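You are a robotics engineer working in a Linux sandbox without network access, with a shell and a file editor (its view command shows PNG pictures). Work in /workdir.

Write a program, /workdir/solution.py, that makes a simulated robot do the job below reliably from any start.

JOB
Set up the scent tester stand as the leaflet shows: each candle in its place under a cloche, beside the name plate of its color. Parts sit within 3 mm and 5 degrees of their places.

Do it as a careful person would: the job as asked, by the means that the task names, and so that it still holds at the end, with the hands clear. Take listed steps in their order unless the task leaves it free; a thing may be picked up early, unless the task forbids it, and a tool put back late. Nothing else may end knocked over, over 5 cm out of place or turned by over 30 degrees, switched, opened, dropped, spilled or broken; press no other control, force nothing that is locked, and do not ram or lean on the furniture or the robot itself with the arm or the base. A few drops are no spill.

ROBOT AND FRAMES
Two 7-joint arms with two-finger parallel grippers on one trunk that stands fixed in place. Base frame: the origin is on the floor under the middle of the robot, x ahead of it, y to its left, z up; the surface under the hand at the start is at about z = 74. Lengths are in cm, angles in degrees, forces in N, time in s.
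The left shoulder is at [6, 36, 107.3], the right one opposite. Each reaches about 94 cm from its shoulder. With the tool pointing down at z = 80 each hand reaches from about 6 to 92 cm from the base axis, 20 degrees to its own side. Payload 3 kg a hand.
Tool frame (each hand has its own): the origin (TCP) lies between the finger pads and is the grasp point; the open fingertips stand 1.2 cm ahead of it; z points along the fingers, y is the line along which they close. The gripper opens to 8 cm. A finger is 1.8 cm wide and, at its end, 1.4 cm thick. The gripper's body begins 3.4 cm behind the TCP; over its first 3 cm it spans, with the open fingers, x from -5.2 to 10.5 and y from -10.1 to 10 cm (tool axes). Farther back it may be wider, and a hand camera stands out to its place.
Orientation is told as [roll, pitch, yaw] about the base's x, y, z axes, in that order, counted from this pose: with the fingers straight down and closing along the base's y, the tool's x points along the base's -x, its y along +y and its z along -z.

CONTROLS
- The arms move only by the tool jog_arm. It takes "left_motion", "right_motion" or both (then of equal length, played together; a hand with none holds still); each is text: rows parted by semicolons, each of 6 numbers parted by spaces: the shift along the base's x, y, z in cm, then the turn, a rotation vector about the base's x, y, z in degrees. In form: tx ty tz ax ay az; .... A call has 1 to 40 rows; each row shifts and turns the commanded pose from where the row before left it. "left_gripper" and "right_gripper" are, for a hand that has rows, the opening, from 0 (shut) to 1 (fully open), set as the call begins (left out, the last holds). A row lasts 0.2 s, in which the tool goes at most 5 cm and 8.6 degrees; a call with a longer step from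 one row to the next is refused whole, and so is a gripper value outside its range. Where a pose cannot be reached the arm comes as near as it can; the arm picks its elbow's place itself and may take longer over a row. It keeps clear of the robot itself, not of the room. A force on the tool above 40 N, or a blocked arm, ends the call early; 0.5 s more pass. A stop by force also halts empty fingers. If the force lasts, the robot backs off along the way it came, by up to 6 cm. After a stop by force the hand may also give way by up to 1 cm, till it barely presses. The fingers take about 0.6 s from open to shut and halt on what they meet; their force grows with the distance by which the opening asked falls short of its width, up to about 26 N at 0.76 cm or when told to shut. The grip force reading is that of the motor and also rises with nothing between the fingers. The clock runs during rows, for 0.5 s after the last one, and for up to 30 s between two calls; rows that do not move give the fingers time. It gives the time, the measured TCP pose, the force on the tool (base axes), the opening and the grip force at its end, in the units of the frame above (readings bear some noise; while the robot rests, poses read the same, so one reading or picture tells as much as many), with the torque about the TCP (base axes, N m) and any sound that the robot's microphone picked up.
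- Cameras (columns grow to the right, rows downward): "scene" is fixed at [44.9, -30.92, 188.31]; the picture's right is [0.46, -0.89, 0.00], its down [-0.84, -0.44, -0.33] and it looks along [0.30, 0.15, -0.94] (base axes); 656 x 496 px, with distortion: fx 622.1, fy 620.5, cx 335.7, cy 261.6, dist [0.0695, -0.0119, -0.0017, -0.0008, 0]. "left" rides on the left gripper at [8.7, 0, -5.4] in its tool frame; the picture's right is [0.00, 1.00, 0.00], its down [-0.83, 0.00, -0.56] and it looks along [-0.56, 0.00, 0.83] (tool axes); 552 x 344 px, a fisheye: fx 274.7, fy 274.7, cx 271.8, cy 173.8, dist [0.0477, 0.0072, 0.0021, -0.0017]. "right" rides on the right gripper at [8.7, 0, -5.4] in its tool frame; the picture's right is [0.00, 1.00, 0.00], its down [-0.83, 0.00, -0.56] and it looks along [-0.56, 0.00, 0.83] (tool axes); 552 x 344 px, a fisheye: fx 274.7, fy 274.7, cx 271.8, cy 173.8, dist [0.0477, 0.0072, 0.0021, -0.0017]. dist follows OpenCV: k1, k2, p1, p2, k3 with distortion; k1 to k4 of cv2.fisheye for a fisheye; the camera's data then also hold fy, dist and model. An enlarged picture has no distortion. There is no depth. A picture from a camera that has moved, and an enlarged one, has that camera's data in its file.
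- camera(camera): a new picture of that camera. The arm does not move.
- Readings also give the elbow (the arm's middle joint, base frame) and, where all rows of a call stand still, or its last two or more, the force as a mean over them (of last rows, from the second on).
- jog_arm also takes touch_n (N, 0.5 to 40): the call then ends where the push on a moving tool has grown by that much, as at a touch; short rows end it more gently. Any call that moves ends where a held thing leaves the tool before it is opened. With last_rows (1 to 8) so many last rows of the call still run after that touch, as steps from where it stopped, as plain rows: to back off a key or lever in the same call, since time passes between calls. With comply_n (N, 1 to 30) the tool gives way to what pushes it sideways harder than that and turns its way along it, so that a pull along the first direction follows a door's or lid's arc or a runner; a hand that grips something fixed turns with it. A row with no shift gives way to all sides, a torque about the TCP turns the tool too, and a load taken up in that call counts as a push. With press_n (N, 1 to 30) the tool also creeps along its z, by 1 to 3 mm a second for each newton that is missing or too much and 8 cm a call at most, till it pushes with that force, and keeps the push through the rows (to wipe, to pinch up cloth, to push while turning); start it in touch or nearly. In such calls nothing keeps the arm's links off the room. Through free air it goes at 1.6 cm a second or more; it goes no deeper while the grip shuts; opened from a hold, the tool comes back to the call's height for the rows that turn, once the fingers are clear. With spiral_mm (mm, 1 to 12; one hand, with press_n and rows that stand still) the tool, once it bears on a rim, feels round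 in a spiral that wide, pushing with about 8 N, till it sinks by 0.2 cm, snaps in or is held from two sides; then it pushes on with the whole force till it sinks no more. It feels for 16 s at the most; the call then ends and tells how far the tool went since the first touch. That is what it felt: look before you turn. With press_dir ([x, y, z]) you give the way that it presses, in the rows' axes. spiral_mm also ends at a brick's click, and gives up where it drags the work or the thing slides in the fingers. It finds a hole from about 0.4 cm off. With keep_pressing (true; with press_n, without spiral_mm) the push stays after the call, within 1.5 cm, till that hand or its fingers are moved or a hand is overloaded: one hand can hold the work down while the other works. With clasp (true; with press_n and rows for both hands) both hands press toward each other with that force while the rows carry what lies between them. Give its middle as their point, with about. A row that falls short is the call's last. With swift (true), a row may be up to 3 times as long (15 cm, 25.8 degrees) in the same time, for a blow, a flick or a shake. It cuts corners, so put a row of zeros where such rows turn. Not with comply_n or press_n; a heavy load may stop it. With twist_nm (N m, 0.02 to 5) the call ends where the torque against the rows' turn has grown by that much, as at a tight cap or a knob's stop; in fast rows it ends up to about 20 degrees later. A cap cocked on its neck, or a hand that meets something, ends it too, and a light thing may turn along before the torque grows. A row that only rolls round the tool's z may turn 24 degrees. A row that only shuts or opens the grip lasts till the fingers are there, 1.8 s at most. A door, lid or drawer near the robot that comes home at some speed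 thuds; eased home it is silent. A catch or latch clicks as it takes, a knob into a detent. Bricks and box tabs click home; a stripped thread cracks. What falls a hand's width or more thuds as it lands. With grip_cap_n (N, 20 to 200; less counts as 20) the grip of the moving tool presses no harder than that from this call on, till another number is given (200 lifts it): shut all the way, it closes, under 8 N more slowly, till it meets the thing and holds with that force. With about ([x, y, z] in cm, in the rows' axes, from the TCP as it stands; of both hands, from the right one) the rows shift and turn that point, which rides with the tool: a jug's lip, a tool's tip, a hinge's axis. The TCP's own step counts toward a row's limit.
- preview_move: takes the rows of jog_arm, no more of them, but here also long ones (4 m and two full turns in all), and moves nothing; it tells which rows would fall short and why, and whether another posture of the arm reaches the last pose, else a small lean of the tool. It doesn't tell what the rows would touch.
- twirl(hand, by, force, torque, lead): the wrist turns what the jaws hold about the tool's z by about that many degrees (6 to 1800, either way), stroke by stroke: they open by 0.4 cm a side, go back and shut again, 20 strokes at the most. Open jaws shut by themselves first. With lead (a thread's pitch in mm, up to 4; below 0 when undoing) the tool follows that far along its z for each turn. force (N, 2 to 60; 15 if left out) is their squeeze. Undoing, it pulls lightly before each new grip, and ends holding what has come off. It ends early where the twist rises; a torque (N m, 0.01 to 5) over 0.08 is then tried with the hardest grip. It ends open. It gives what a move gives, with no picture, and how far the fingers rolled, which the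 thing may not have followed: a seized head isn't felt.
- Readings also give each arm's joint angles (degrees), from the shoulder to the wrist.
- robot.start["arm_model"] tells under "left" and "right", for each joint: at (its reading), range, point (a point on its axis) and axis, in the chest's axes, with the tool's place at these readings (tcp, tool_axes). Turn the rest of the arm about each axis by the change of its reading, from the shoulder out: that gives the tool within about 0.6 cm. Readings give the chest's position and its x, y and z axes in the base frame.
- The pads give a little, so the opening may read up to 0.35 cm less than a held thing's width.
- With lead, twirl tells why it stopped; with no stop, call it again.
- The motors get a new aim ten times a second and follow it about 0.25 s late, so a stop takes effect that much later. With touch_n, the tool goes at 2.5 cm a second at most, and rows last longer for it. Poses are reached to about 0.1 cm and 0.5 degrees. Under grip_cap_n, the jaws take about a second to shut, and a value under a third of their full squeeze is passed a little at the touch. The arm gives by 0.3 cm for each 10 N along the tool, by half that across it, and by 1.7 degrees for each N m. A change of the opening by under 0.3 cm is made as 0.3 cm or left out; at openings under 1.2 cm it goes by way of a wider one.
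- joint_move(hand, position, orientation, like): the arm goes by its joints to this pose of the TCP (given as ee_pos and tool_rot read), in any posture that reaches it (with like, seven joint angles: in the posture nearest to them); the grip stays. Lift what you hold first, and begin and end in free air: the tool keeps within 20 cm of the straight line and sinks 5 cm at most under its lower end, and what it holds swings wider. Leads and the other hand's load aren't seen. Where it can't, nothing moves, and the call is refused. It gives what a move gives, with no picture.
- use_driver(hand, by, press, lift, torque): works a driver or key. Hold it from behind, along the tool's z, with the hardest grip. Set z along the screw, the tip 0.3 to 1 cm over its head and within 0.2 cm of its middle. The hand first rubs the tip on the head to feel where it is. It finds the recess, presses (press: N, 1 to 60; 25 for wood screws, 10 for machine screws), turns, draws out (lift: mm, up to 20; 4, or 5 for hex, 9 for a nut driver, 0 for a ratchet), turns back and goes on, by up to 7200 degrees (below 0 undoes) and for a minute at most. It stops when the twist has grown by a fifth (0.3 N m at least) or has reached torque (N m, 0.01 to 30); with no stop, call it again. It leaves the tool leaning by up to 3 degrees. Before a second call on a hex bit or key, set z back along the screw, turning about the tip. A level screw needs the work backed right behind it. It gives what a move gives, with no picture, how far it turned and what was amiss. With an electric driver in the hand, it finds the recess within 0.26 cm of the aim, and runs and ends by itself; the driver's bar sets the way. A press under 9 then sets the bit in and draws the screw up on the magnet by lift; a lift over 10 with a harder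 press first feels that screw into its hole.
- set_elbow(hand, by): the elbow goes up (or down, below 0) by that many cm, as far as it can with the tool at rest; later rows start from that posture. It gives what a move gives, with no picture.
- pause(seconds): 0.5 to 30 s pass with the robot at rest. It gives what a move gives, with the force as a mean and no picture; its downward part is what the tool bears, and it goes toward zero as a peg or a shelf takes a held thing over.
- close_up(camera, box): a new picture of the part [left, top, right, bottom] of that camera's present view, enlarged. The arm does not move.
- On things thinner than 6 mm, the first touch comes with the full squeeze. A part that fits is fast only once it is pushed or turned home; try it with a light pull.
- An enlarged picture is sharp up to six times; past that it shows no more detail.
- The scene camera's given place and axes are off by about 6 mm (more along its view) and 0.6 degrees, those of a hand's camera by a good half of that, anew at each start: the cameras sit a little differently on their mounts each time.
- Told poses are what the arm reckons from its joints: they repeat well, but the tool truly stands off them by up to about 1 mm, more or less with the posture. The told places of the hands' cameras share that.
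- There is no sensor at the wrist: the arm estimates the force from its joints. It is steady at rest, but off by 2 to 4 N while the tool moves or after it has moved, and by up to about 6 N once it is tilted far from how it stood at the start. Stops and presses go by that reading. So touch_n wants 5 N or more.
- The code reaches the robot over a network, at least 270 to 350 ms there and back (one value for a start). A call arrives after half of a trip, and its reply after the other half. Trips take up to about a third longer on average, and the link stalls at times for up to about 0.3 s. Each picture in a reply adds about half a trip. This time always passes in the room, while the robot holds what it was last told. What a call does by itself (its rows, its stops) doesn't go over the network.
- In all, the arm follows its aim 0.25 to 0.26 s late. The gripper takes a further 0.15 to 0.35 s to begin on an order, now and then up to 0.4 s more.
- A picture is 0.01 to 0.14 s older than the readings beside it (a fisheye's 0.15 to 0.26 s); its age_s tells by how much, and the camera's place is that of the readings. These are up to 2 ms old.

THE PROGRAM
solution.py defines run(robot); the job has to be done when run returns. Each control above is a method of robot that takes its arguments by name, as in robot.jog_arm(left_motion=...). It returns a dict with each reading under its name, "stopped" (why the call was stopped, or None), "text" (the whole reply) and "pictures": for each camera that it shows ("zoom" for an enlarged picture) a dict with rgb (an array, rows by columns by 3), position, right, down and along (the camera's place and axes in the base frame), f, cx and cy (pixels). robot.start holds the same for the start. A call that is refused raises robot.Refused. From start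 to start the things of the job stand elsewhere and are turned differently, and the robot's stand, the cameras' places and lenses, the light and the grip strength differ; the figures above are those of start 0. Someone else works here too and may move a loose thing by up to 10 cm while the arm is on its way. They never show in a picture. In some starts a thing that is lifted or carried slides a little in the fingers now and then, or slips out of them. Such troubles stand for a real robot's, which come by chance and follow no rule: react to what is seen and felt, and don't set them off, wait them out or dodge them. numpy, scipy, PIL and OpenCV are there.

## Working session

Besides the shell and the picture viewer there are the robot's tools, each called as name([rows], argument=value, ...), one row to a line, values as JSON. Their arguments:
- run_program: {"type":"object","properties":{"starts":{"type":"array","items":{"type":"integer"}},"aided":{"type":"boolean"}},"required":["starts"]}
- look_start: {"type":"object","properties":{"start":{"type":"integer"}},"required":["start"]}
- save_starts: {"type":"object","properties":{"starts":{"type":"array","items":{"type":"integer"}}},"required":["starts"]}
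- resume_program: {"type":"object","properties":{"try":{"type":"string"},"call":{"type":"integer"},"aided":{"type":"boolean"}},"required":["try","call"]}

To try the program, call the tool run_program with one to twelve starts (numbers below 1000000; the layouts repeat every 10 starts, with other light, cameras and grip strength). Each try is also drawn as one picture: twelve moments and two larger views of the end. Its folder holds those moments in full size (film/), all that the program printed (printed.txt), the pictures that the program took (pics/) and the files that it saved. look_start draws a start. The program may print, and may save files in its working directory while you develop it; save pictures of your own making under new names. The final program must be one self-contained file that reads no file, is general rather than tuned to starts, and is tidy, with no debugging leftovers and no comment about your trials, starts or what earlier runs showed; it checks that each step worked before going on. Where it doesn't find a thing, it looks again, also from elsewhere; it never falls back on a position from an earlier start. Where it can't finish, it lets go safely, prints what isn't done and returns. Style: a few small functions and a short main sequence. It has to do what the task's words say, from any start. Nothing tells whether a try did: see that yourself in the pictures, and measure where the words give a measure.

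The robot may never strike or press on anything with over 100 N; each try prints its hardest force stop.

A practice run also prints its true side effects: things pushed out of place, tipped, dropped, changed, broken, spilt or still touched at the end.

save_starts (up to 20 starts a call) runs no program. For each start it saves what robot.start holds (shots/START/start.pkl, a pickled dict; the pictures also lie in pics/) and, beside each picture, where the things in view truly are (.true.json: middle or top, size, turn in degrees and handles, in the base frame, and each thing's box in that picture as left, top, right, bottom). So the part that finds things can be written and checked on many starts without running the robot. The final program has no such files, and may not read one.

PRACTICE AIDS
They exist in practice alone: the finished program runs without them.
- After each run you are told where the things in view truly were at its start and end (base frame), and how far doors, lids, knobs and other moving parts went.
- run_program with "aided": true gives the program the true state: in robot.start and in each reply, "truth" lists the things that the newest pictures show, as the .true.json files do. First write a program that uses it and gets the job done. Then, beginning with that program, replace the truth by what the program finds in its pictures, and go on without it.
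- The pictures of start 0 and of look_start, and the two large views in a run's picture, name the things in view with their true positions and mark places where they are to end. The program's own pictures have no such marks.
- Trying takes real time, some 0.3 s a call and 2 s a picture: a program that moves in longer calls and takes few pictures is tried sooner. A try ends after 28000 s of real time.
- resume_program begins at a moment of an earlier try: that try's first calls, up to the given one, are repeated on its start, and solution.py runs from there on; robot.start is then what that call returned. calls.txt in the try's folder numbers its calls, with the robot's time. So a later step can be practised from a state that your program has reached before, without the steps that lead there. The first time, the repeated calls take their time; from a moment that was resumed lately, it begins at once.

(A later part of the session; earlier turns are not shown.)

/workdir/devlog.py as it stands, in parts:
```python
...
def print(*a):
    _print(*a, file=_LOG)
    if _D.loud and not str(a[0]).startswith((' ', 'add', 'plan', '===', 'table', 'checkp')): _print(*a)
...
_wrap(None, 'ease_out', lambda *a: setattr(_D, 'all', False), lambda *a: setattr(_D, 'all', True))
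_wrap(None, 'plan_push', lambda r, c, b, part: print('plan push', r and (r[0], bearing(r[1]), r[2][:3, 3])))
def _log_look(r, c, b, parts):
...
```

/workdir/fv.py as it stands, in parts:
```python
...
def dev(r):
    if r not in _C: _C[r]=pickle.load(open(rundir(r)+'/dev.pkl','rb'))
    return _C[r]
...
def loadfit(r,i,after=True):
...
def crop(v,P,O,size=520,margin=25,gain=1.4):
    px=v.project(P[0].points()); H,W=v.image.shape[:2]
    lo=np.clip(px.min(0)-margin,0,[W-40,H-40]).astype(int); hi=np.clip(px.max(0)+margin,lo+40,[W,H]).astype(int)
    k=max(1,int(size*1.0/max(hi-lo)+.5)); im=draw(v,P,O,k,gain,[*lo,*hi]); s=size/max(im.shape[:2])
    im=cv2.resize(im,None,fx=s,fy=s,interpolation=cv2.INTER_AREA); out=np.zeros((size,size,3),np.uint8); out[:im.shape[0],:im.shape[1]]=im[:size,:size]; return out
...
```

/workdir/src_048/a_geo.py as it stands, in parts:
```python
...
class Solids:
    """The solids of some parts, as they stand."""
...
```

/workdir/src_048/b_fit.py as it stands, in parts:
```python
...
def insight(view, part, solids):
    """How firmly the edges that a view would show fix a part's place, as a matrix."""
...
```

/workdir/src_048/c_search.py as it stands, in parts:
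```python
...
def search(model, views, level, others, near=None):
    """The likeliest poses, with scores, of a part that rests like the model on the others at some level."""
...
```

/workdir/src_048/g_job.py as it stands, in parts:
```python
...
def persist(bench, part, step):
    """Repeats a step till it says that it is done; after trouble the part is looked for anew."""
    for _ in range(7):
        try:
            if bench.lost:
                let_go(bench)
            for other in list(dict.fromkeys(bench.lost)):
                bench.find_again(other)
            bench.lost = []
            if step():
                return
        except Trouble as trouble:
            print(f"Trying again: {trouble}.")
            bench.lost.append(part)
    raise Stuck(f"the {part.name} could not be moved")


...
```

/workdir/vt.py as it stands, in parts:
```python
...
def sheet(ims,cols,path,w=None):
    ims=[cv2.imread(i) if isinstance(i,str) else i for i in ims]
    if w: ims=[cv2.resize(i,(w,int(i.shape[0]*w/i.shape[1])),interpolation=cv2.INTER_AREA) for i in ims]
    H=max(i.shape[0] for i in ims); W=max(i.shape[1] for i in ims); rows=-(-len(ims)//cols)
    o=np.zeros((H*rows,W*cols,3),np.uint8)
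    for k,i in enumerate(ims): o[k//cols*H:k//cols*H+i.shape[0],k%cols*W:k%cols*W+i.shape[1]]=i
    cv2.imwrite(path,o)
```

```bash
cd /workdir; cat > lg.py <<'E'
import sys,re
# condensed log: lg.py RUN start [from-regex]
run=sys.argv[1]
for s in sys.argv[2].split(','):
    print('#####',s); L=open(f'runs/{run}_start{s}/log.txt').read().split('\n'); out=[]; on=len(sys.argv)<4; lastplan=None; n=0
    for l in L:
        if not on and re.search(sys.argv[3],l): on=True
        if not on: continue
        if l.startswith('plan ') and not l.startswith('plan push'): lastplan=l; n+=1; continue
        keep=re.search(r'Trying|FOUND|SKIP|plan push|=== step|Nudge|END|not finished|Traceback|Error',l) or ('STOP' in l and 'as much as was asked' not in l)
        if not keep: continue
        if lastplan and not 'FOUND' in l or (lastplan and 'FOUND' in l):
            m=re.match(r'plan (.*?) ->(\[.*?\]) (\w+) cost (\S+) (\(.*?\)) tool0 \[(.*?)\] tool1 \[(.*?)\]',lastplan)
            f=lambda t:' '.join(str(round(float(x))) for x in t.strip('[]').split())
            out.append(f'   P{n} ->{f(m[2])} {m[3][0]} c{m[4]} {m[5].replace(" ","")} t0 {f(m[6])} t1 {f(m[7])}'); lastplan=None; n=0
        if 'FOUND' in l:
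            m=re.match(r'\s*(#\d+) FOUND (.*?) \[(.*?)\] (\[.*?\]|0)(.*)',l); l=f'  {m[1]} F {m[2]} '+' '.join(f'{float(x):.0f}' for x in m[3].split())+re.sub(r'\s+',' ',m[5])
        l=l.replace('Trying again: ','! ').replace('stopped in row','row')
        if 'plan push' in l: l='   push '+re.sub(r'array|\s+|\.\d+','',l[9:])
        out.append(l[:150])
    print('\n'.join(out))
E
python lg.py 048 270,273 'step \d+ install green plate' | cut -c1-140
```

```text
##### 270
=== step 8 install green plate call 182 t=511 cpu=154
   P1 ->64 -17 79 l c5.32 (90.0,4.4,0.0,0.0,1.8,2.7) t0 84 5 78 0 -18 0 t1 64 -17 82 0 -19 -1
! INJ green plate u=0.56 at [64.  4. 84.].
  #210 F green plate 64 3 74 1 -1 -92 dT=[ 0.04 -0.03 0.06] dyaw=-0.6 tilt=0
   P1 ->64 -17 79 l c6.87 (0.0,0.3,0.0,0.0,2.4,3.6) t0 64 3 78 1 -11 -92 t1 64 -17 83 1 -10 -91
! INJ green plate u=0.60 at [64. -8. 90.].
  #267 F green plate 65 8 74 -0 0 -107 dT=[-0.03 0. -0.05] dyaw=0.6 tilt=1
   P1 ->64 -17 79 r c4.22 (180.0,0.3,0.0,0.0,1.1,1.65) t0 65 8 76 0 0 73 t1 64 -17 81 -1 0 89
=== step 9 install purple plate call 305 t=961 cpu=237
   P1 ->64 -11 79 l c4.42 (0.0,0.3,0.0,0.0,1.8,2.7) t0 79 5 78 0 -10 -90 t1 64 -11 82 0 -10 -91
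! INJ purple plate u=0.91 at [64. -8. 90.].
  #337 F purple plate 64 -7 80 1 -14 -93 dT=[ 0.03 -0.04 0.06] dyaw=0.3 tilt=15
   P1 ->64 -11 79 l c4.55 (0.0,0.3,0.0,0.0,1.1,1.65) t0 64 -7 82 1 -14 -93 t1 64 -11 81 0 0 -91
! INJ purple plate u=0.08 at [64. -8. 83.].
  #368 F purple plate 64 -6 81 6 -74 -93 dT=[ 0.03 -0.05 0.05] dyaw=-2.0 tilt=73
   P1 ->71 16 76 l c2.18 (0.0,0.3,0.0,0.0,1.1,1.1) t0 64 -5 82 2 15 -88 t1 71 18 76 12 0 -90
  #394 F purple plate 68 16 74 -89 0 0 dT=[-0.07 -0.03 0.01] dyaw=0.2 tilt=90
   P110 ->62 -60 74 r c4.11 (270.0,4.4,0.0,0.0,0.08,0.0) t0 68 18 75 0 19 -90 t1 62 -58 75 0 18 -90
   push ('left',([70,13,75,0.,0.,-59]),([65,23,75]))
! there was no room to take the purple plate.
  #413 F purple plate 64 24 74 -90 -0 31 dT=[ 0. -0.04 0.03] dyaw=-0.0 tilt=90
   P92 ->77 -64 74 r c3.17 (0.0,4.0,0.0,0.0,0.08,0.0) t0 63 25 75 0 -18 31 t1 77 -62 75 0 -18 0
   push ('left',([62,20,75,0.,0.,0]),([62,31,75]))
! there was no room to take the purple plate.
  #432 F purple plate 64 33 74 -89 0 -12 dT=[ 0. -0.05 0. ] dyaw=0.0 tilt=90
   P65 ->59 16 74 l c2.60 (270.0,4.4,0.0,0.0,0.08,0.0) t0 64 35 75 0 1 -102 t1 59 18 75 0 0 -90
   push ('left',([65,29,75,0.,0.,18]),([62,40,75]))
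! there was no room to take the purple plate.
  #450 F purple plate 62 37 74 -90 -1 11 dT=[ 0. 0.01 -0.04] dyaw=0.1 tilt=90
   P65 ->59 16 74 l c2.93 (0.0,4.0,0.0,0.0,0.08,0.0) t0 62 39 75 0 -1 11 t1 59 18 75 0 0 0
   push ('left',([62,34,75,0.,0.,11]),([61,40,75]))
! there was no room to take the purple plate.
  #467 F purple plate 61 42 74 -90 -0 11 dT=[ 0.04 -0.02 -0.01] dyaw=0.3 tilt=90
   P65 ->68 10 74 l c2.28 (0.0,4.0,0.0,0.0,0.08,0.0) t0 61 44 75 0 0 11 t1 68 12 75 0 0 0
   push ('left',([59,48,75,0.,0.,11]),([61,42,75]))
! there was no room to take the purple plate.
  #484 F purple plate 62 37 74 -90 0 11 dT=[-0.02 -0.06 -0.1 ] dyaw=-0.1 tilt=90
   P65 ->59 16 74 l c3.19 (270.0,4.4,0.0,0.0,0.08,0.0) t0 62 39 75 0 10 -79 t1 59 18 75 0 10 -90
   push ('left',([62,35,75,0.,0.,10]),([61,41.,75]))
! there was no room to take the purple plate.
  #501 F purple plate 61 42 74 -90 -0 11 dT=[-0.02 0.01 -0.02] dyaw=-0.1 tilt=90
   P65 ->68 10 74 l c2.30 (0.0,4.0,0.0,0.0,0.08,0.0) t0 61 44 75 0 0 11 t1 68 12 75 0 0 0
   push ('left',([60,48,75,0.,0.,10]),([61,42,75]))
! there was no room to take the purple plate.
SKIP the purple plate could not be moved
=== step 10 install pink plate call 508 t=1910 cpu=857
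   P1 ->71 -17 84 l c3.98 (90.0,4.4,0.0,0.0,1.1,1.65) t0 85 12 77 0 -18 1 t1 71 -17 86 0 -18 -1
! INJ pink plate u=0.60 at [71.  1. 88.].
  #531 F pink plate 71 3 78 180 1 87
   P1 ->71 18 78 l c5.58 (0.0,0.3,0.0,0.0,1.8,1.8) t0 71 3 77 0 -26 -93 t1 72 18 77 -12 -25 -87
! INJ pink plate u=0.55 at [72. 11. 82.].
  #555 F pink plate 74 5 74 -90 1 62
   P1 ->71 18 74 l c5.42 (0.0,4.0,1.0,0.0,0.08,1.0) t0 72 7 76 0 26 62 t1 72 20 75 0 25 0
  #581 F pink plate 71 18 74 -91 -0 -0
   P1 ->71 -17 84 l c5.43 (90.0,4.4,0.0,1.0,0.08,1.0) t0 71 21 76 0 46 90 t1 69 -17 87 0 -45 -1
=== step 11 install yellow plate call 605 t=2225 cpu=889
   P1 ->71 -11 84 l c9.23 (90.0,4.4,0.0,0.0,2.4,3.6) t0 79 12 78 0 -18 1 t1 71 -10 88 -15 -18 1
! INJ yellow plate u=0.02 at [79. 12. 79.].
  #624 F yellow plate 81 13 75 -89 -1 -48 dT=[0.02 0.06 0.02] dyaw=-0.4 tilt=90
   P6 ->71 -11 84 r c10.42 (90.0,4.4,0.0,1.95,0.08,1.95) t0 84 16 77 -1 48 41 t1 69 -10 88 -16 -40 5
  #648 F yellow plate 71 24 74 -90 -0 180 dT=[-0.03 -0.01 0.06] dyaw=-0.1 tilt=90
   P1 ->71 -11 84 r c10.30 (90.0,4.4,0.0,1.95,0.08,1.95) t0 71 20 76 0 49 -90 t1 69 -10 88 -16 -40 5
! INJ yellow plate u=0.19 at [67. 22. 81.].
  #670 F yellow plate 67 22 74 -90 0 -156 dT=[ 0.02 -0.07 0.07] dyaw=0.2 tilt=90
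   P3 ->71 -11 84 r c9.43 (90.0,4.4,0.0,1.95,0.08,1.95) t0 68 18 76 0 49 -66 t1 69 -10 88 -16 -40 5
  #694 F yellow plate 68 24 74 -90 -0 -180 dT=[-0.05 0.01 0.07] dyaw=0.0 tilt=90
   P1 ->71 -11 84 r c9.29 (90.0,4.4,0.0,1.95,0.08,1.95) t0 68 20 76 0 49 -90 t1 69 -10 88 -16 -40 5
! the yellow plate does not go home.
  #772 F base 67 -14 74 0 -0 -91 dT=[-0.02 -0.04 -0.17] dyaw=-0.1 tilt=0
  #783 F yellow plate 68 24 74 -90 -0 -180 dT=[-0.02 -0.06 0.09] dyaw=0.5 tilt=90
   P1 ->71 -11 84 r c9.26 (90.0,4.4,0.0,1.95,0.08,1.95) t0 68 20 76 0 49 -90 t1 69 -10 88 -17 -40 4
! the yellow plate does not go home.
  #858 F base 67 -14 74 0 -0 -91 dT=[ 0.01 -0.03 -0.18] dyaw=-0.0 tilt=0
  #869 F yellow plate 68 24 74 -90 -0 -179 dT=[-0.07 -0.05 0.1 ] dyaw=-0.4 tilt=90
   P1 ->71 -11 84 r c9.27 (90.0,4.4,0.0,1.95,0.08,1.95) t0 68 20 76 0 49 -89 t1 69 -10 88 -16 -40 4
! the yellow plate does not go home.
SKIP the yellow plate could not be moved
##### 273
=== step 9 install green plate call 195 t=571 cpu=153
   P1 ->64 -18 79 l c5.70 (90.0,4.4,0.0,0.0,2.4,3.6) t0 84 5 78 0 -18 1 t1 64 -18 83 0 -19 1
! INJ green plate u=0.57 at [64.  2. 84.].
  #252 F green plate 63 10 74 0 -1 -90 dT=[-0.1 -0.11 0.09] dyaw=0.5 tilt=0
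   P1 ->64 -18 79 r c3.39 (90.0,4.4,0.0,0.0,1.1,1.65) t0 63 10 76 -1 0 0 t1 64 -18 81 0 -1 1
=== step 10 install purple plate call 274 t=857 cpu=220
   P1 ->64 -13 79 l c3.83 (0.0,0.3,0.0,0.0,1.8,2.7) t0 79 6 78 0 0 -89 t1 64 -13 82 0 0 -89
! INJ purple plate u=0.60 at [64.  2. 90.].
  #310 F purple plate 64 2 74 35 -0 -91 dT=[-0.09 -0.06 0.16] dyaw=0.9 tilt=35
! there was no room to take the purple plate.
  #350 F purple plate 64 2 74 35 1 -92 dT=[-0.08 -0.09 0.12] dyaw=0.2 tilt=35
! there was no room to take the purple plate.
  #393 F purple plate 64 2 74 35 -0 -92 dT=[-0.07 -0.08 0.12] dyaw=0.5 tilt=35
! there was no room to take the purple plate.
  #405 F purple plate 64 2 74 35 -0 -91 dT=[-0.08 -0.04 0.12] dyaw=0.8 tilt=35
! there was no room to take the purple plate.
  #417 F purple plate 64 2 74 35 -0 -91 dT=[-0.08 -0.07 0.12] dyaw=0.8 tilt=35
! there was no room to take the purple plate.
  #460 F purple plate 64 2 74 35 0 -92 dT=[-0.08 -0.1 0.15] dyaw=0.2 tilt=35
! there was no room to take the purple plate.
  #500 F purple plate 64 2 74 35 0 -92 dT=[-0.09 -0.08 0.15] dyaw=0.1 tilt=35
! there was no room to take the purple plate.
SKIP the purple plate could not be moved
=== step 11 install pink plate call 501 t=1751 cpu=473
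   P1 ->71 -18 84 l c3.99 (90.0,4.4,0.0,0.0,1.1,1.65) t0 84 12 77 0 -18 2 t1 71 -18 86 0 -18 1
! INJ pink plate u=0.32 at [72. 12. 81.].
  #524 F pink plate 76 22 74 -89 -1 90
   P2 ->71 -18 84 l c5.43 (90.0,4.4,0.0,1.0,0.08,1.0) t0 73 21 76 -1 44 180 t1 69 -18 87 0 -45 0
  #547 F pink plate 74 23 74 -91 0 -0
   P1 ->71 -18 84 l c5.34 (90.0,4.4,0.0,1.0,0.08,1.0) t0 74 26 76 0 46 90 t1 69 -18 87 0 -45 0
=== step 12 install yellow plate call 570 t=1976 cpu=493
   P1 ->71 -13 84 l c9.28 (90.0,4.4,0.0,0.0,2.4,3.6) t0 79 12 78 0 -18 0 t1 70 -12 88 -15 -18 3
! INJ yellow plate u=0.15 at [77. 12. 79.].
  #622 F yellow plate 77 8 76 88 89 0 dT=[-0.05 -0.06 0.14] dyaw=-1.6 tilt=90
   P1 ->72 23 76 l c2.10 (0.0,0.3,0.0,0.0,1.8,1.8) t0 77 6 77 1 0 -88 t1 74 23 77 -12 0 0
! INJ yellow plate u=0.05 at [77.  8. 81.].
  #645 F yellow plate 74 8 74 -89 1 -168 dT=[-0. -0.08 0.1 ] dyaw=0.5 tilt=90
   push []
! there was no room to take the yellow plate.
  #658 F yellow plate 74 8 74 -89 0 -168 dT=[ 0. -0.08 0.16] dyaw=0.4 tilt=90
   push []
! there was no room to take the yellow plate.
  #671 F yellow plate 74 8 74 -89 0 -168 dT=[-0.02 -0.07 0.19] dyaw=0.2 tilt=90
   push []
! there was no room to take the yellow plate.
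  #684 F yellow plate 74 8 74 -89 0 -168 dT=[-0.01 -0.08 0.18] dyaw=0.3 tilt=90
   push []
! there was no room to take the yellow plate.
  #697 F yellow plate 74 8 74 -90 0 -168 dT=[-0.01 -0.08 0.19] dyaw=0.3 tilt=90
   push []
! there was no room to take the yellow plate.
  #710 F yellow plate 74 8 74 -89 0 -168 dT=[-0.01 -0.08 0.18] dyaw=0.3 tilt=90
   push []
! there was no room to take the yellow plate.
SKIP the yellow plate could not be moved
```

```bash
cd /workdir; for s in 277 279 281; do echo "## $s"; grep -n -B4 -m2 "STOP" runs/048_start$s/log.txt >/dev/null; grep -n "STOP" runs/048_start$s/log.txt | grep -v "as much as was asked" | head -3 | cut -c1-220; done; python lg.py 048 277 'step \d+ install green plate' | cut -c1-140 | head -40
```

```text
## 277
584:   #489 STOP stopped in row 8 (left hand): the force on the tool passed its limit at 53 N (the readings [66.78, -1.51, 89.59] [-1.1, -1.6, 3.9]
696:   #542 STOP stopped in row 8 (left hand): the force on the tool passed its limit at 52 N (the readings [66.7, -1.56, 89.63] [0.1, -2.2, 1.2]
809:   #598 STOP stopped in row 8 (left hand): the force on the tool passed its limit at 48 N (the readings [66.75, -1.39, 89.68] [-1.3, 0.0, -0.6]
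## 279
506:   #967 STOP stopped in row 11 (right hand): the force on the tool passed its limit at 61 N (the readin [71.19, -10.66, 88.7] [1.2, -2.6, 4.2]
## 281
40:   #64 STOP stopped in row 1 (right hand): the force on the tool passed its limit at 54 N (the reading [90.53, -21.12, 77.73] [5.6, -0.9, 2.6]
##### 277
=== step 8 install green plate call 183 t=523 cpu=155
   P1 ->64 -22 79 l c7.08 (90.0,4.4,0.0,0.0,1.8,2.7) t0 84 0 78 0 -30 1 t1 64 -22 82 0 -31 0
! INJ green plate u=0.96 at [ 64. -19.  84.].
  #239 F green plate 64 -20 84 151 -18 102 dT=[ 0.38 -0.75 0.59] dyaw=10.1 tilt=0
   P1 ->62 17 78 l c3.66 (0.0,0.3,0.0,0.0,1.1,1.1) t0 64 -20 83 27 10 -85 t1 62 17 76 -12 -10 1
! INJ green plate u=0.90 at [63. 13. 84.].
  #264 F green plate 65 17 74 -89 -0 -87 dT=[ 0.01 -0.08 0.03] dyaw=0.4 tilt=90
   P1 ->65 17 74 l c2.52 (90.0,4.4,0.0,0.0,0.08,0.0) t0 67 17 75 0 -1 3 t1 65 19 75 0 0 90
  #290 F green plate 65 17 74 -90 -0 -1 dT=[ 0.05 -0.06 0.01] dyaw=-0.6 tilt=90
   P1 ->64 -22 79 l c5.54 (90.0,4.4,0.0,1.0,0.08,1.0) t0 65 20 76 0 45 89 t1 63 -22 82 0 -46 0
=== step 9 install purple plate call 313 t=992 cpu=244
   P1 ->64 -16 79 l c5.12 (0.0,0.3,0.0,0.0,1.8,2.7) t0 79 0 78 0 -18 -90 t1 64 -16 82 0 -18 -90
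! INJ purple plate u=0.98 at [ 64. -14.  90.].
  #341 F purple plate 66 -15 80 -89 1 159 dT=[-0.07 -0.1 0.07] dyaw=1.0 tilt=90
   push ('right',([66,-21,81,0.,-15.,9]),([64,-10,81]))
! there was no room to take the purple plate.
  #369 F purple plate 65 -7 80 -90 1 159 dT=[-0.1 0.01 0.06] dyaw=-0.7 tilt=90
   P74 ->74 -69 74 r c4.95 (0.0,4.0,1.0,0.0,0.08,1.0) t0 63 -9 81 0 11 159 t1 75 -67 75 0 10 0
   push ('right',([65,-14,81,-0.,-15.,9]),([63,-3,81]))
! there was no room to take the purple plate.
  #392 F purple plate 64 1 80 -90 1 166 dT=[-0.02 -0.18 0.11] dyaw=0.2 tilt=90
   P102 ->74 -69 74 r c1.71 (270.0,4.4,0.0,0.0,0.08,0.0) t0 63 -1 81 -1 0 76 t1 74 -67 75 0 0 -90
   push ('left',([62,-4,80,0.,0.,-13]),([63,0,80]))
! there was no room to take the purple plate.
  #415 F purple plate 65 5 80 -90 1 170 dT=[ 0.01 -0.1 0.08] dyaw=-0.2 tilt=90
   P102 ->74 -69 74 r c1.57 (270.0,4.4,0.0,0.0,0.08,0.0) t0 64 4 81 -1 0 80 t1 74 -67 75 0 0 -90
   push ('left',([65,-1,80,0.,0.,-70]),([62,9,80]))
! the pink candle is not where it was.
  #470 F pink candle 63 10 74 0 -0 -90 dT=[-0.01 -0.07 -0.03] dyaw=0.0 tilt=0
  #484 F purple plate 65 5 80 -90 1 170 dT=[ 0.02 -0.11 0.12] dyaw=0.1 tilt=90
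   P101 ->77 -69 74 r c1.57 (270.0,4.4,0.0,0.0,0.08,0.0) t0 64 4 81 -1 0 80 t1 77 -67 75 0 0 -90
   push ('left',([65,-1,80,0.,0.,-69]),([62,9,80]))
   #489 STOP row 8 (left hand): the force on the tool passed its limit at 53 N (the readings [66.78, -1.51, 89.59] [-1.1, -1.6, 3.9]
! there was no room to take the purple plate.
  #538 F purple plate 65 6 80 -88 2 170 dT=[-0.02 -0.05 0.12] dyaw=-0.3 tilt=90
   P101 ->77 -69 74 r c1.57 (270.0,4.4,0.0,0.0,0.08,0.0) t0 64 4 81 -2 2 80 t1 77 -67 75 0 0 -90
   push ('left',([65,-1,80,0.,0.,-70]),([62,9,80]))
   #542 STOP row 8 (left hand): the force on the tool passed its limit at 52 N (the readings [66.7, -1.56, 89.63] [0.1, -2.2, 1.2]
! there was no room to take the purple plate.
```

```bash
cd /workdir; sed -n 578,586p runs/048_start277/log.txt | cut -c1-260; grep -n -E "^ *(485|486|487|488|489|490)\b" runs/048_start277/calls.txt | cut -c1-300; echo; sed -n 496,510p runs/048_start279/log.txt | cut -c1-230; echo; sed -n 30,52p runs/048_start281/log.txt | cut -c1-200
```

```text
plan purple plate ->[ 71.   -69.09  74.13] right cost 1.57 (270.0, 4.4, 0.0, 0.0, 0.08, 0.0) tool0 [64.31  3.5  81.05 -0.77  0.24 80.1 ] tool1 [ 71.   -67.09  75.26   0.     0.   -90.  ] 0.1s
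plan purple plate ->[ 77.   -69.09  74.13] right cost 1.57 (270.0, 4.4, 0.0, 0.0, 0.08, 0.0) tool0 [64.31  3.5  81.05 -0.77  0.24 80.1 ] tool1 [ 77.   -67.09  75.26   0.     0.   -90.  ] 0.1s
plan push ('left', array([ 65.9 ,  -1.08,  80.93,   0.  ,   0.  , -69.9 ]), array([62.12,  9.25, 80.93]))
  #486 UNWIND left [67.5, 70.7, -68.6, 54.1, 44.2, 94.8, 118.4] -> [13.8, -3.1, -34.2, 120.1, -1.9, 62.5, -19.3]
  #488 f278 refit purple plate at [ 64.68   5.51  79.93 -90.12   0.37 169.77] moved [ 0.01  0.05 -0.33] sh 0.76 dT=[ 0.02 -0.06  0.13] dyaw=-0.2 tilt=90
  #488 f279 refit yellow candle at [ 75.24   4.56  73.95   0.03   0.05 -90.48] moved [ 0.7   0.9  -0.01] sh 0.34 dT=[ 0.04 -3.65 -0.05] dyaw=0.0 tilt=0
   #489 STOP stopped in row 8 (left hand): the force on the tool passed its limit at 53 N (the readings [66.78, -1.51, 89.59] [-1.1, -1.6, 3.9]
   #490 STOP stopped in row 15 (left hand): the force on the tool changed by as much as was asked; the  [66.83, -1.62, 89.73] [-0.5, -0.6, -0.3]
Trying again: there was no room to take the purple plate.
485:485 1776.7 s jog_arm
486:486 1780.0 s joint_move
487:487 1786.5 s jog_arm
488:488 1786.9 s camera
489:489 1789.4 s jog_arm
490:490 1793.3 s jog_arm

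  #941 f536 measure yellow plate at [ 71.31 -11.84  84.98   0.08 -15.45 -90.98] moved [-0.39 -0.13 -0.01 -0.24 -0.03 -0.37] sh 0.69 0.59 0.77 gap 4.29 dT=[-0.38 -0.01  0.  ] dyaw=0.0 tilt=20
  #944 f537 measure yellow plate at [ 71.54 -11.82  86.23  -0.01 -15.35 -91.06] moved [ 0.28  0.04  0.05  0.19  0.01 -0.03] sh 0.69 0.68 0.67 gap 4.29 dT=[-0.15  0.01  0.06] dyaw=-0.1 tilt=20
  #947 f538 measure yellow plate at [ 71.3  -11.71  85.86  -2.65 -15.38 -90.63] moved [-0.43 -0.04 -0.01 -0.07  2.52 -0.84] sh 0.68 0.57 0.79 gap 4.29 dT=[-0.51  0.02 -0.01] dyaw=-0.6 tilt=20
  #950 f539 measure yellow plate at [ 71.8  -11.61  85.93   0.26 -14.77 -89.63] moved [ 0.05  0.04  0.02  0.17 -0.41  0.32] sh 0.68 0.56 0.78 gap 4.29 dT=[-0.41 -0.   -0.04] dyaw=0.4 tilt=21
   #952 STOP stopped in row 10 (right hand): the force on the tool changed by as much as was asked; the [70.7, -10.91, 87.52] [0.9, -2.2, 2.5]
  #954 f540 measure yellow plate at [ 71.34 -11.65  84.85  -5.64 -14.9  -90.3 ] moved [-0.47 -0.04 -0.12 -0.15  5.68 -1.25] sh 0.78 0.61 0.77 gap 4.29 dT=[-0.76 -0.04 -0.13] dyaw=-0.3 tilt=21
  #957 f541 measure yellow plate at [ 71.37 -11.71  86.15  -6.23 -14.93 -89.72] moved [ 0.01  0.02  0.01  0.26  0.15 -0.01] sh 0.76 0.61 0.80 gap 4.29 dT=[-0.72  0.01 -0.13] dyaw=0.3 tilt=21
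  #960 f542 measure yellow plate at [ 71.24 -11.69  85.86  -5.51 -15.13 -90.63] moved [-0.46 -0.03 -0.01  0.06  5.6  -1.53] sh 0.74 0.65 0.77 gap 4.29 dT=[-0.97 -0.08 -0.22] dyaw=0.4 tilt=26
  #963 f543 measure yellow plate at [ 71.39 -11.73  85.89  -5.79 -15.57 -90.15] moved [-0.33 -0.09 -0.02 -0.87  5.51 -1.44] sh 0.73 0.61 0.75 gap 4.29 dT=[-1.1  -0.09 -0.29] dyaw=-0.2 tilt=30
  #966 f544 measure yellow plate at [ 71.35 -11.64  85.91  -5.72 -14.38 -90.68] moved [-0.43 -0.03  0.08  0.61  5.51 -1.6 ] sh 0.76 0.58 0.69 gap 4.29 dT=[-1.25 -0.25 -0.36] dyaw=0.3 tilt=35
   #967 STOP stopped in row 11 (right hand): the force on the tool passed its limit at 61 N (the readin [71.19, -10.66, 88.7] [1.2, -2.6, 4.2]
   #968 STOP stopped in row 1 (right hand): the force on the tool changed by as much as was asked; the  [71.22, -10.64, 88.74] [2.3, -2.5, 4.1]
  #970 f545 measure yellow plate at [ 71.38 -11.46  86.3   -6.22 -14.32 -89.92] moved [-0.19 -0.03 -0.01 -0.02  2.69 -0.61] sh 0.81 0.58 0.70 gap 4.29 dT=[-1.3  -0.27 -0.47] dyaw=0.1 tilt=37
Trying again: the yellow plate does not go home.
SKIP the yellow plate could not be moved

  #51 f44 refit base at [ 75.66  -9.99  73.87  -0.33  -0.12 -89.24] moved [ 0.05  0.05 -0.01] sh 0.79 dT=[-0.03  0.01 -0.13] dyaw=-0.2 tilt=0
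  #51 f45 refit pink candle at [ 60.08   7.73  73.87   0.01   0.02 -89.97] moved [0.07 0.26 0.08] sh 0.54 dT=[-0.02  0.13 -0.13] dyaw=0.0 tilt=0
  #51 f46 refit yellow candle at [ 71.26   8.79  73.84   0.03   0.06 -90.28] moved [ 0.09  0.26 -0.14] sh 0.67 dT=[ 0.16  0.19 -0.16] dyaw=0.0 tilt=0
  #51 f47 refit cup at [58.92 15.98 73.88 -0.   -0.   45.  ] moved [-0.08  0.02 -0.  ] sh 0.45
  #51 f48 refit cloche at [ 85.97 -30.61  73.91  -0.05   0.02 -90.62] moved [ 0.06  0.1  -0.46] sh 0.63 dT=[-0.03 -0.01 -0.04] dyaw=0.0 tilt=0
  #59 f49 refit base at [ 66.81 -10.04  73.88  -0.03   0.01 -90.15] moved [ 0.07 -0.    0.05] sh 0.84 dT=[-0.09 -0.04 -0.12] dyaw=-0.2 tilt=0
=== step 2 put_aside header call 59 t=189 cpu=134
plan header ->[ 56.71 -10.02  75.48] right cost 5.27 (0.0, 0.6, 12.2, 0.0, 2.1, 0.0) tool0 [ 91.   -21.3   77.74  25.     0.01 -90.08] tool1 [ 56.68 -22.22  78.78  -0.03   0.01 -90.15] 0.0s
  #61 f50 refit header at [ 90.83  -8.97  74.46   0.01   0.01 -90.25] moved [-0.1   0.13 -0.18] sh 0.66 dT=[-0.07  0.03 -0.14] dyaw=-0.3 tilt=0
  #61 f51 refit cloche at [ 85.86 -30.59  73.9   -0.     0.01 -91.  ] moved [-0.05  0.12 -0.84] sh 0.56 dT=[-0.14  0.01 -0.05] dyaw=0.0 tilt=0
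   #64 STOP stopped in row 1 (right hand): the force on the tool passed its limit at 54 N (the reading [90.53, -21.12, 77.73] [5.6, -0.9, 2.6]
Trying again: the header is not in the fingers.
  #72 f52 refit header at [ 90.94  -9.03  74.45   0.01   0.01 -90.12] moved [ 0.11 -0.05  0.13] sh 0.83 dT=[ 0.04 -0.03 -0.15] dyaw=-0.1 tilt=0
  #72 f53 refit header at [ 56.71 -10.02  75.48  -0.03   0.01 -90.15] moved [0. 0. 0.] sh 0.00
  #72 f54 refit header at [ 91.01  -9.02  74.44   1.17  -0.11 -90.23] moved [ 0.18 -0.05  0.03] sh 0.85 dT=[ 0.07 -0.02 -0.16] dyaw=-0.2 tilt=0
  #72 f55 refit header at [ 56.71 -10.02  75.48  -0.03   0.01 -90.15] moved [0. 0. 0.] sh 0.00
  #72 f56 refit yellow candle at [ 71.06   8.83  73.85   0.04   0.05 -90.36] moved [-0.11  0.31 -0.23] sh 0.65 dT=[-0.04  0.23 -0.15] dyaw=0.0 tilt=0
  #72 FOUND header [ 90.94  -9.03  74.45   0.01   0.01 -90.12] [] dT=[ 0.04 -0.03 -0.15] dyaw=-0.1 tilt=0
plan header ->[ 56.71 -10.02  75.48] right cost 5.28 (0.0, 0.6, 12.2, 0.0, 2.1, 0.0) tool0 [ 91.   -21.23  77.74  25.01   0.01 -90.12] tool1 [ 56.68 -22.22  78.78  -0.03   0.01 -90.15] 0.0s
  #74 f57 refit header at [ 90.88  -8.98  74.45   0.01   0.01 -90.19] moved [-0.06  0.04 -0.07] sh 0.75 dT=[-0.02  0.02 -0.15] dyaw=-0.2 tilt=0
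  #74 f58 refit cloche at [ 85.86 -30.57  73.9    0.01   0.02 -90.86] moved [-0.05  0.13 -0.7 ] sh 0.56 dT=[-0.14  0.03 -0.05] dyaw=0.0 tilt=0
  #82 f59 measure header at [ 91.34  -9.31  83.4   24.89   3.8  -92.56] moved [ 0.48 -0.24 -1.42 -4.9   0.33 -2.24] sh 0.65 gap 0.6 dT=[-0.33 -0.    0.38] dyaw=1.4 tilt=25
   way header foot z [10  9  9  9  9  8  8  8  8] 0.2s
```

```bash
cd /workdir; python lg.py 048 271,272,274,275,276,278,279,280,281 'step \d+ install green plate' > tmp/l48.txt; python - <<'E'
import re,collections
L=open('tmp/l48.txt').read().split('\n'); cur=[]
def flush():
    if not cur: return
    tr=collections.Counter(re.sub(r'(green|purple|pink|yellow) ','',l[2:40]) for l in cur if l.startswith('!') and 'INJ' not in l)
    F=[l for l in cur if ' F ' in l and 'plate' in l]
    sk=[l for l in cur if l.startswith('SKIP')]
    print(cur[0].split()[4], 'SKIP' if sk else 'ok  ', dict(tr), '|', (F[-1].split('plate')[1][:70] if F and (sk or tr) else ''))
for l in L:
    if l.startswith('#####'): flush(); cur=[]; print(l)
    elif l.startswith('==='): flush(); cur=[l]
    elif cur: cur.append(l)
flush()
E
```

```text
##### 271
green ok   {} | 
purple SKIP {'there was no room to take the p': 7} |  60 46 74 -90 -0 -82 dT=[-0.07 0.12 0.1 ] dyaw=-0.2 tilt=90
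pink SKIP {'there was no room to take the pla': 7} |  70 -0 86 4 79 -84
yellow SKIP {'there was no room to take the p': 7} |  73 17 77 -140 0 90 dT=[-0.09 0.03 0.07] dyaw=-0.3 tilt=141
##### 272
green SKIP {} | 
purple ok   {} | 
pink ok   {} | 
yellow SKIP {'there was no room to take the p': 7} |  77 14 75 -90 27 180 dT=[-0.06 0.11 0.04] dyaw=-0.1 tilt=90
##### 274
green SKIP {'there was no room to take the pl': 7} |  80 -8 78 -176 -2 93 dT=[ 0.06 0.07 -0.2 ] dyaw=1.1 tilt=180
purple ok   {} | 
pink SKIP {'there was no room to take the pla': 7} |  92 14 74 -91 2 176
yellow ok   {} | 
##### 275
green ok   {} | 
purple SKIP {'there was no room to take the p': 7} |  63 48 74 -90 0 94 dT=[-0.15 -0. 0. ] dyaw=-0.3 tilt=90
pink SKIP {'there was no room to take the pla': 7} |  69 7 77 -91 18 -104
yellow ok   {'the fingers missed the plate.': 1} |  66 26 74 -90 -0 -29 dT=[-0.17 0.06 0.12] dyaw=0.4 tilt=90
##### 276
green SKIP {'there was no room to take the pl': 7} |  77 8 74 -90 0 76 dT=[ 0.02 -0.07 -0. ] dyaw=-0.3 tilt=90
purple ok   {'the candle is not where it was.': 1} |  71 27 74 -90 0 -0 dT=[ 0.09 -0.08 -0.12] dyaw=-0.2 tilt=90
pink ok   {} | 
yellow ok   {} | 
##### 278
green SKIP {'there was no room to take the pl': 7} |  88 1 74 -90 -3 98 dT=[-2. -0.21 -0.15] dyaw=1.5 tilt=90
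purple ok   {} | 
pink SKIP {'there was no room to take the pla': 7} |  70 -13 86 3 70 -89
yellow SKIP {'the fingers met something at the yello': 6} |  79 8 75 -1 13 -91 dT=[-0.07 0.12 -0.03] dyaw=-0.3 tilt=14
##### 279
green SKIP {'there was no room to take the pl': 7} |  84 4 77 1 -74 -91 dT=[-0.11 0.13 0.04] dyaw=-0.3 tilt=75
purple ok   {} | 
pink ok   {'the fingers missed the plate.': 1, 'the plate does not sit right.': 1} |  71 21 74 -91 0 1
yellow SKIP {'the plate does not go home.': 4} |  59 -63 74 -90 -0 179 dT=[0.06 0.02 0.05] dyaw=0.2 tilt=90
##### 280
green ok   {} | 
purple SKIP {'there was no room to take the p': 7} |  77 4 75 -90 21 178 dT=[ 0.09 -0.15 0.05] dyaw=0.7 tilt=91
pink ok   {} | 
yellow SKIP {'the plate does not sit right.': 1, 'there was no room to take the p': 7} |  71 -12 84 1 -8 -93 dT=[ 0.07 -0.19 -0.06] dyaw=-2.5 tilt=8
##### 281
green ok   {'the fingers met something at the green': 2, 'there was no room to take the pl': 3, 'the plate does not go home.': 1, 'the fingers missed the plate.': 1} |  71 24 74 -89 -0 1 dT=[-0.1 -0.09 0.06] dyaw=0.4 tilt=90
purple SKIP {'the right hand was stopped on its way.': 7} | 
```

```bash
cd /workdir; ls runs/048_start271 runs/048_start271/film | head -30; cat fv.py; cat st.py; grep -n "STOP" runs/048_start281/log.txt | tail -8 | cut -c1-220
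```

```text
runs/048_start271:
calls.txt
dev.pkl
film
film.png
log.txt
pics
printed.txt
solution.py

runs/048_start271/film:
00_0s.png
01_60s.png
02_129s.png
03_216s.png
04_371s.png
05_517s.png
06_813s.png
07_1060s.png
08_1360s.png
09_1706s.png
10_1999s.png
11_2420s.png
"""fv.py RUN fitindex... : draws fits (after); library: loadfit(run,i)"""
from dv import *
def rundir(r): return sorted(glob.glob(f'/workdir/runs/{r}*'))[0]
_C={}
def dev(r):
    if r not in _C: _C[r]=pickle.load(open(rundir(r)+'/dev.pkl','rb'))
    return _C[r]
def unl(p): return Part(p[0],p[2].copy(),p[1],Shape(p[3]) if p[3] is not None else None)
def picfile(r,call):
    calls=[int(l.split()[0]) for l in open(rundir(r)+'/calls.txt') if l.split()[0].isdigit() and l.split()[-1] in ('camera','close_up')]
    fs=sorted(glob.glob(rundir(r)+'/pics/*.png'),key=lambda f:int(f.split('/')[-1].split('_')[0]))
    return fs[calls.index(call)-len(calls)]
def loadfit(r,i,after=True):
    f=dev(r)['fits'][i]; V=[]
    for k,(h,lens,T,scr) in enumerate(f['views']):
        fn=picfile(r,lens['call'])
        v=View(h,dict(lens,rgb=cv2.imread(fn)[:,:,::-1].copy()),screens=[unl(p) for p in scr]); v.T=(f['vafter'][k] if after else T).copy(); V.append(v)
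    P=[unl(p) for p in f['parts']]
    if after:
        for p,T in zip(P,f['after']): p.T=T.copy()
    fr=[([P[j] if t=='p' else V[j] for t,j in x[0]],*x[1:]) for x in f['freedoms']]
    return fr,P,V,[unl(p) for p in f['others']],f['reach']
def crop(v,P,O,size=520,margin=25,gain=1.4):
    px=v.project(P[0].points()); H,W=v.image.shape[:2]
    lo=np.clip(px.min(0)-margin,0,[W-40,H-40]).astype(int); hi=np.clip(px.max(0)+margin,lo+40,[W,H]).astype(int)
    k=max(1,int(size*1.0/max(hi-lo)+.5)); im=draw(v,P,O,k,gain,[*lo,*hi]); s=size/max(im.shape[:2])
    im=cv2.resize(im,None,fx=s,fy=s,interpolation=cv2.INTER_AREA); out=np.zeros((size,size,3),np.uint8); out[:im.shape[0],:im.shape[1]]=im[:size,:size]; return out
if __name__=='__main__':
    ims=[]
    for i in sys.argv[2:]:
        fr,P,V,O,_=loadfit(sys.argv[1],int(i))
        ims+=[crop(v,P,O) for v in V]
    vt.sheet(ims,min(len(ims),3 if len(ims)!=4 else 2),'/workdir/tmp/a.png')
"""library: state(run,k) -> bench with the parts of checkpoint k; why(b,part,T)"""
from fv import *
def state(r,k=-1):
    s=dev(r)['ck'][k]; b=Bench(type('R',(),{'start':pickle.load(open('/workdir/shots/0/start.pkl','rb'))}))
    b.parts=[Part(kd,T.copy(),c) for kd,c,T in s['parts']]; b.stand=[b.parts[j] for j in s['stand']]; b.table=s['table']; return b
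def why(b,part,T,hands=HANDS,holds=None,pitches=(0,10,-10,18,-18,25,-25,30,35),without=()):
    others=b.around(part,*without)+[Part(part.kind,T)]; S=Solids(others); own=[p for p in others for _ in p.shape.solids]
    for hand,hold,pitch in product(hands,holds or HOLDS[part.kind],pitches):
        height = hold.tips + 1.2 * np.cos(np.radians(pitch)) + 0.9 * abs(np.sin(np.radians(pitch)))
        grip, gap = aimed((hold.x, hold.y, height), hold.yaw, pitch), max(hold.width + 0.8, 2); res=[]
        for turn in turns(part):
            P0=T@turn@grip
            if not reaches(hand,P0,.1): continue
            w=[]
            for i,P in enumerate([above(P0,d) for d in (0,1.5,4,8,12)]):
                B=arm_balls(hand,drawn_in(hand,P),gap); D=S.distances(B[:,:3])-B[:,3]; k,j=np.unravel_index(D.argmin(),D.shape)
                w.append((round(float(D.min()),2),own[k].name,i,apply(inv(P),B[j,:3]).round(1).tolist(),round(float(bearing(P0)[5]))))
            res.append(min(w))
        if res: print(hand,hold.yaw,hold.tips,pitch,sorted(res)[::-1][:2])
169:   #318 STOP stopped in row 9 (left hand): the force on the tool changed by as much as was asked; the c [67.62, 4.74, 85.46] [-2.5, 1.5, 8.0]
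213:   #405 STOP stopped in row 16 (left hand): the force on the tool changed by as much as was asked; the  [62.0, 25.63, 75.38] [-1.1, 0.6, 1.5]
225:   #425 STOP stopped in row 15 (left hand): the force on the tool changed by as much as was asked; the  [61.94, 26.7, 75.48] [-1.7, 0.3, 5.2]
232:   #441 STOP stopped in row 8 (left hand): the force on the tool changed by as much as was asked; the c [62.29, -12.58, 82.64] [1.8, -0.6, 1.2]
238:   #454 STOP stopped in row 8 (left hand): the force on the tool changed by as much as was asked; the c [62.17, -12.38, 81.61] [-0.1, 1.1, 2.6]
244:   #467 STOP stopped in row 7 (left hand): the force on the tool changed by as much as was asked; the c [62.28, -12.49, 80.98] [-0.4, 1.6, 1.5]
248:   #477 STOP stopped in row 7 (left hand): the force on the tool changed by as much as was asked; the c [62.38, -12.42, 80.97] [1.1, 0.6, 2.5]
255:   #489 STOP stopped in row 18 (left hand): the force on the tool changed by as much as was asked; the  [61.99, 24.83, 75.48] [-0.6, -0.8, 4.1]
```

```bash
cd /workdir; cat > t28.py <<'E'
# sheet of the last re-find of each skipped plate
from fv import *
cases=[(271,'pink'),(271,'yellow'),(272,'yellow'),(274,'green'),(274,'pink'),(275,'pink'),(276,'green'),(278,'green'),(278,'pink'),(278,'yellow'),(279,'green'),(280,'purple'),(273,'purple'),(273,'yellow'),(280,'yellow'),(272,'green')]
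ims=[]
for s,c in cases:
    r=f'048_start{s}'; F=dev(r)['fits']
    idx=[i for i,f in enumerate(F) if f['parts'][0][:2]==('plate',c) and len(f['views'])>=3]
    n=max(F[i]['n'] for i in idx); i=max((i for i in idx if F[i]['n']==n),key=lambda i:F[i]['share'][0])
    fr,P,V,O,_=loadfit(r,i)
    v=max(V,key=lambda v:np.linalg.eigvalsh(insight(v,P[0],Solids(O)))[1:].sum())
    im=crop(v,P,O,size=330,margin=60); cv2.putText(im,f'{s} {c} {P[0].T[:3,3].round()}',(4,16),0,.5,(255,255,255),1); ims.append(im)
vt.sheet(ims,4,'/workdir/tmp/a.png')
E
python t28.py; sed -n '/install purple/,$p' runs/048_start281/log.txt | head -12 | cut -c1-330
```

```text
=== step 9 install purple plate call 584 t=1881 cpu=292
plan purple plate ->[ 63.45 -10.02  78.91] left cost 3.54 (0.0, 0.3, 0.0, 0.0, 1.1, 1.65) tool0 [ 79.34  10.52  76.78  -0.     0.01 -89.39] tool1 [ 63.44 -10.02  81.21   0.19  -0.04 -90.88] 0.2s
   #585 MISS right [ -5.2  -53.71   2.94   5.79   7.95  71.94] to [ 56. -66. 108.   0.   0.   0.] q [7.7, 11.4, 19.3, 107.5, -14.3, 63.9, 105.4] "t: 1884.6\nleft_ee_pos: [61.95, -15.55, 91.64]\nleft_tool_rot: [-0.5, -44.9, -0.5]\nleft_contact_force: [1.7, -0.2, 2.5]\nleft_wrist_torque: [0.12, 0.35, 0.08]\nleft_finger_gap: 5.21\n
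   #586 MISS right [ -5.2  -53.72   2.94   5.86   8.03  72.03] to [ 56. -66. 108.   0.   0.   0.] q [7.7, 11.4, 19.2, 107.5, -14.4, 63.9, 105.4] "t: 1885.8\nleft_ee_pos: [61.97, -15.52, 91.63]\nleft_tool_rot: [-0.5, -44.9, -0.5]\nleft_contact_force: [1.9, -0.1, 2.5]\nleft_wrist_torque: [0.11, 0.36, 0.05]\nleft_finger_gap: 5.21\n
Trying again: the right hand was stopped on its way.
   #587 MISS right [ -5.2  -53.72   2.94   5.86   8.03  72.03] to [ 56. -66. 108.   0.   0.   0.] q [7.7, 11.4, 19.2, 107.5, -14.4, 63.9, 105.4] "t: 1887.0\nleft_ee_pos: [61.97, -15.51, 91.63]\nleft_tool_rot: [-0.5, -44.9, -0.5]\nleft_contact_force: [1.9, 0.0, 2.5]\nleft_wrist_torque: [0.11, 0.36, 0.05]\nleft_finger_gap: 5.21\nl
   #588 MISS right [ -5.2  -53.72   2.94   5.86   8.03  72.03] to [ 56. -66. 108.   0.   0.   0.] q [7.7, 11.4, 19.2, 107.5, -14.4, 63.9, 105.4] "t: 1888.2\nleft_ee_pos: [61.97, -15.51, 91.63]\nleft_tool_rot: [-0.5, -44.9, -0.5]\nleft_contact_force: [1.8, -0.2, 2.4]\nleft_wrist_torque: [0.12, 0.36, 0.06]\nleft_finger_gap: 5.21\n
Trying again: the right hand was stopped on its way.
   #589 MISS right [ -5.2  -53.72   2.94   5.86   8.03  72.03] to [ 56. -66. 108.   0.   0.   0.] q [7.7, 11.4, 19.2, 107.5, -14.4, 63.9, 105.4] "t: 1889.4\nleft_ee_pos: [61.97, -15.52, 91.63]\nleft_tool_rot: [-0.5, -44.9, -0.5]\nleft_contact_force: [1.7, -0.1, 2.4]\nleft_wrist_torque: [0.1, 0.36, 0.06]\nleft_finger_gap: 5.21\nl
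   #590 MISS right [ -5.2  -53.72   2.94   5.86   8.03  72.03] to [ 56. -66. 108.   0.   0.   0.] q [7.7, 11.4, 19.2, 107.5, -14.4, 63.9, 105.4] "t: 1890.6\nleft_ee_pos: [61.97, -15.51, 91.63]\nleft_tool_rot: [-0.5, -44.9, -0.5]\nleft_contact_force: [1.9, -0.2, 2.5]\nleft_wrist_torque: [0.11, 0.36, 0.06]\nleft_finger_gap: 5.21\n
Trying again: the right hand was stopped on its way.
   #591 MISS right [ -5.2  -53.72   2.94   5.86   8.03  72.03] to [ 56. -66. 108.   0.   0.   0.] q [7.7, 11.4, 19.2, 107.5, -14.4, 63.9, 105.4] "t: 1891.8\nleft_ee_pos: [61.97, -15.51, 91.63]\nleft_tool_rot: [-0.5, -44.9, -0.5]\nleft_contact_force: [1.8, -0.2, 2.5]\nleft_wrist_torque: [0.11, 0.35, 0.07]\nleft_finger_gap: 5.21\n
```

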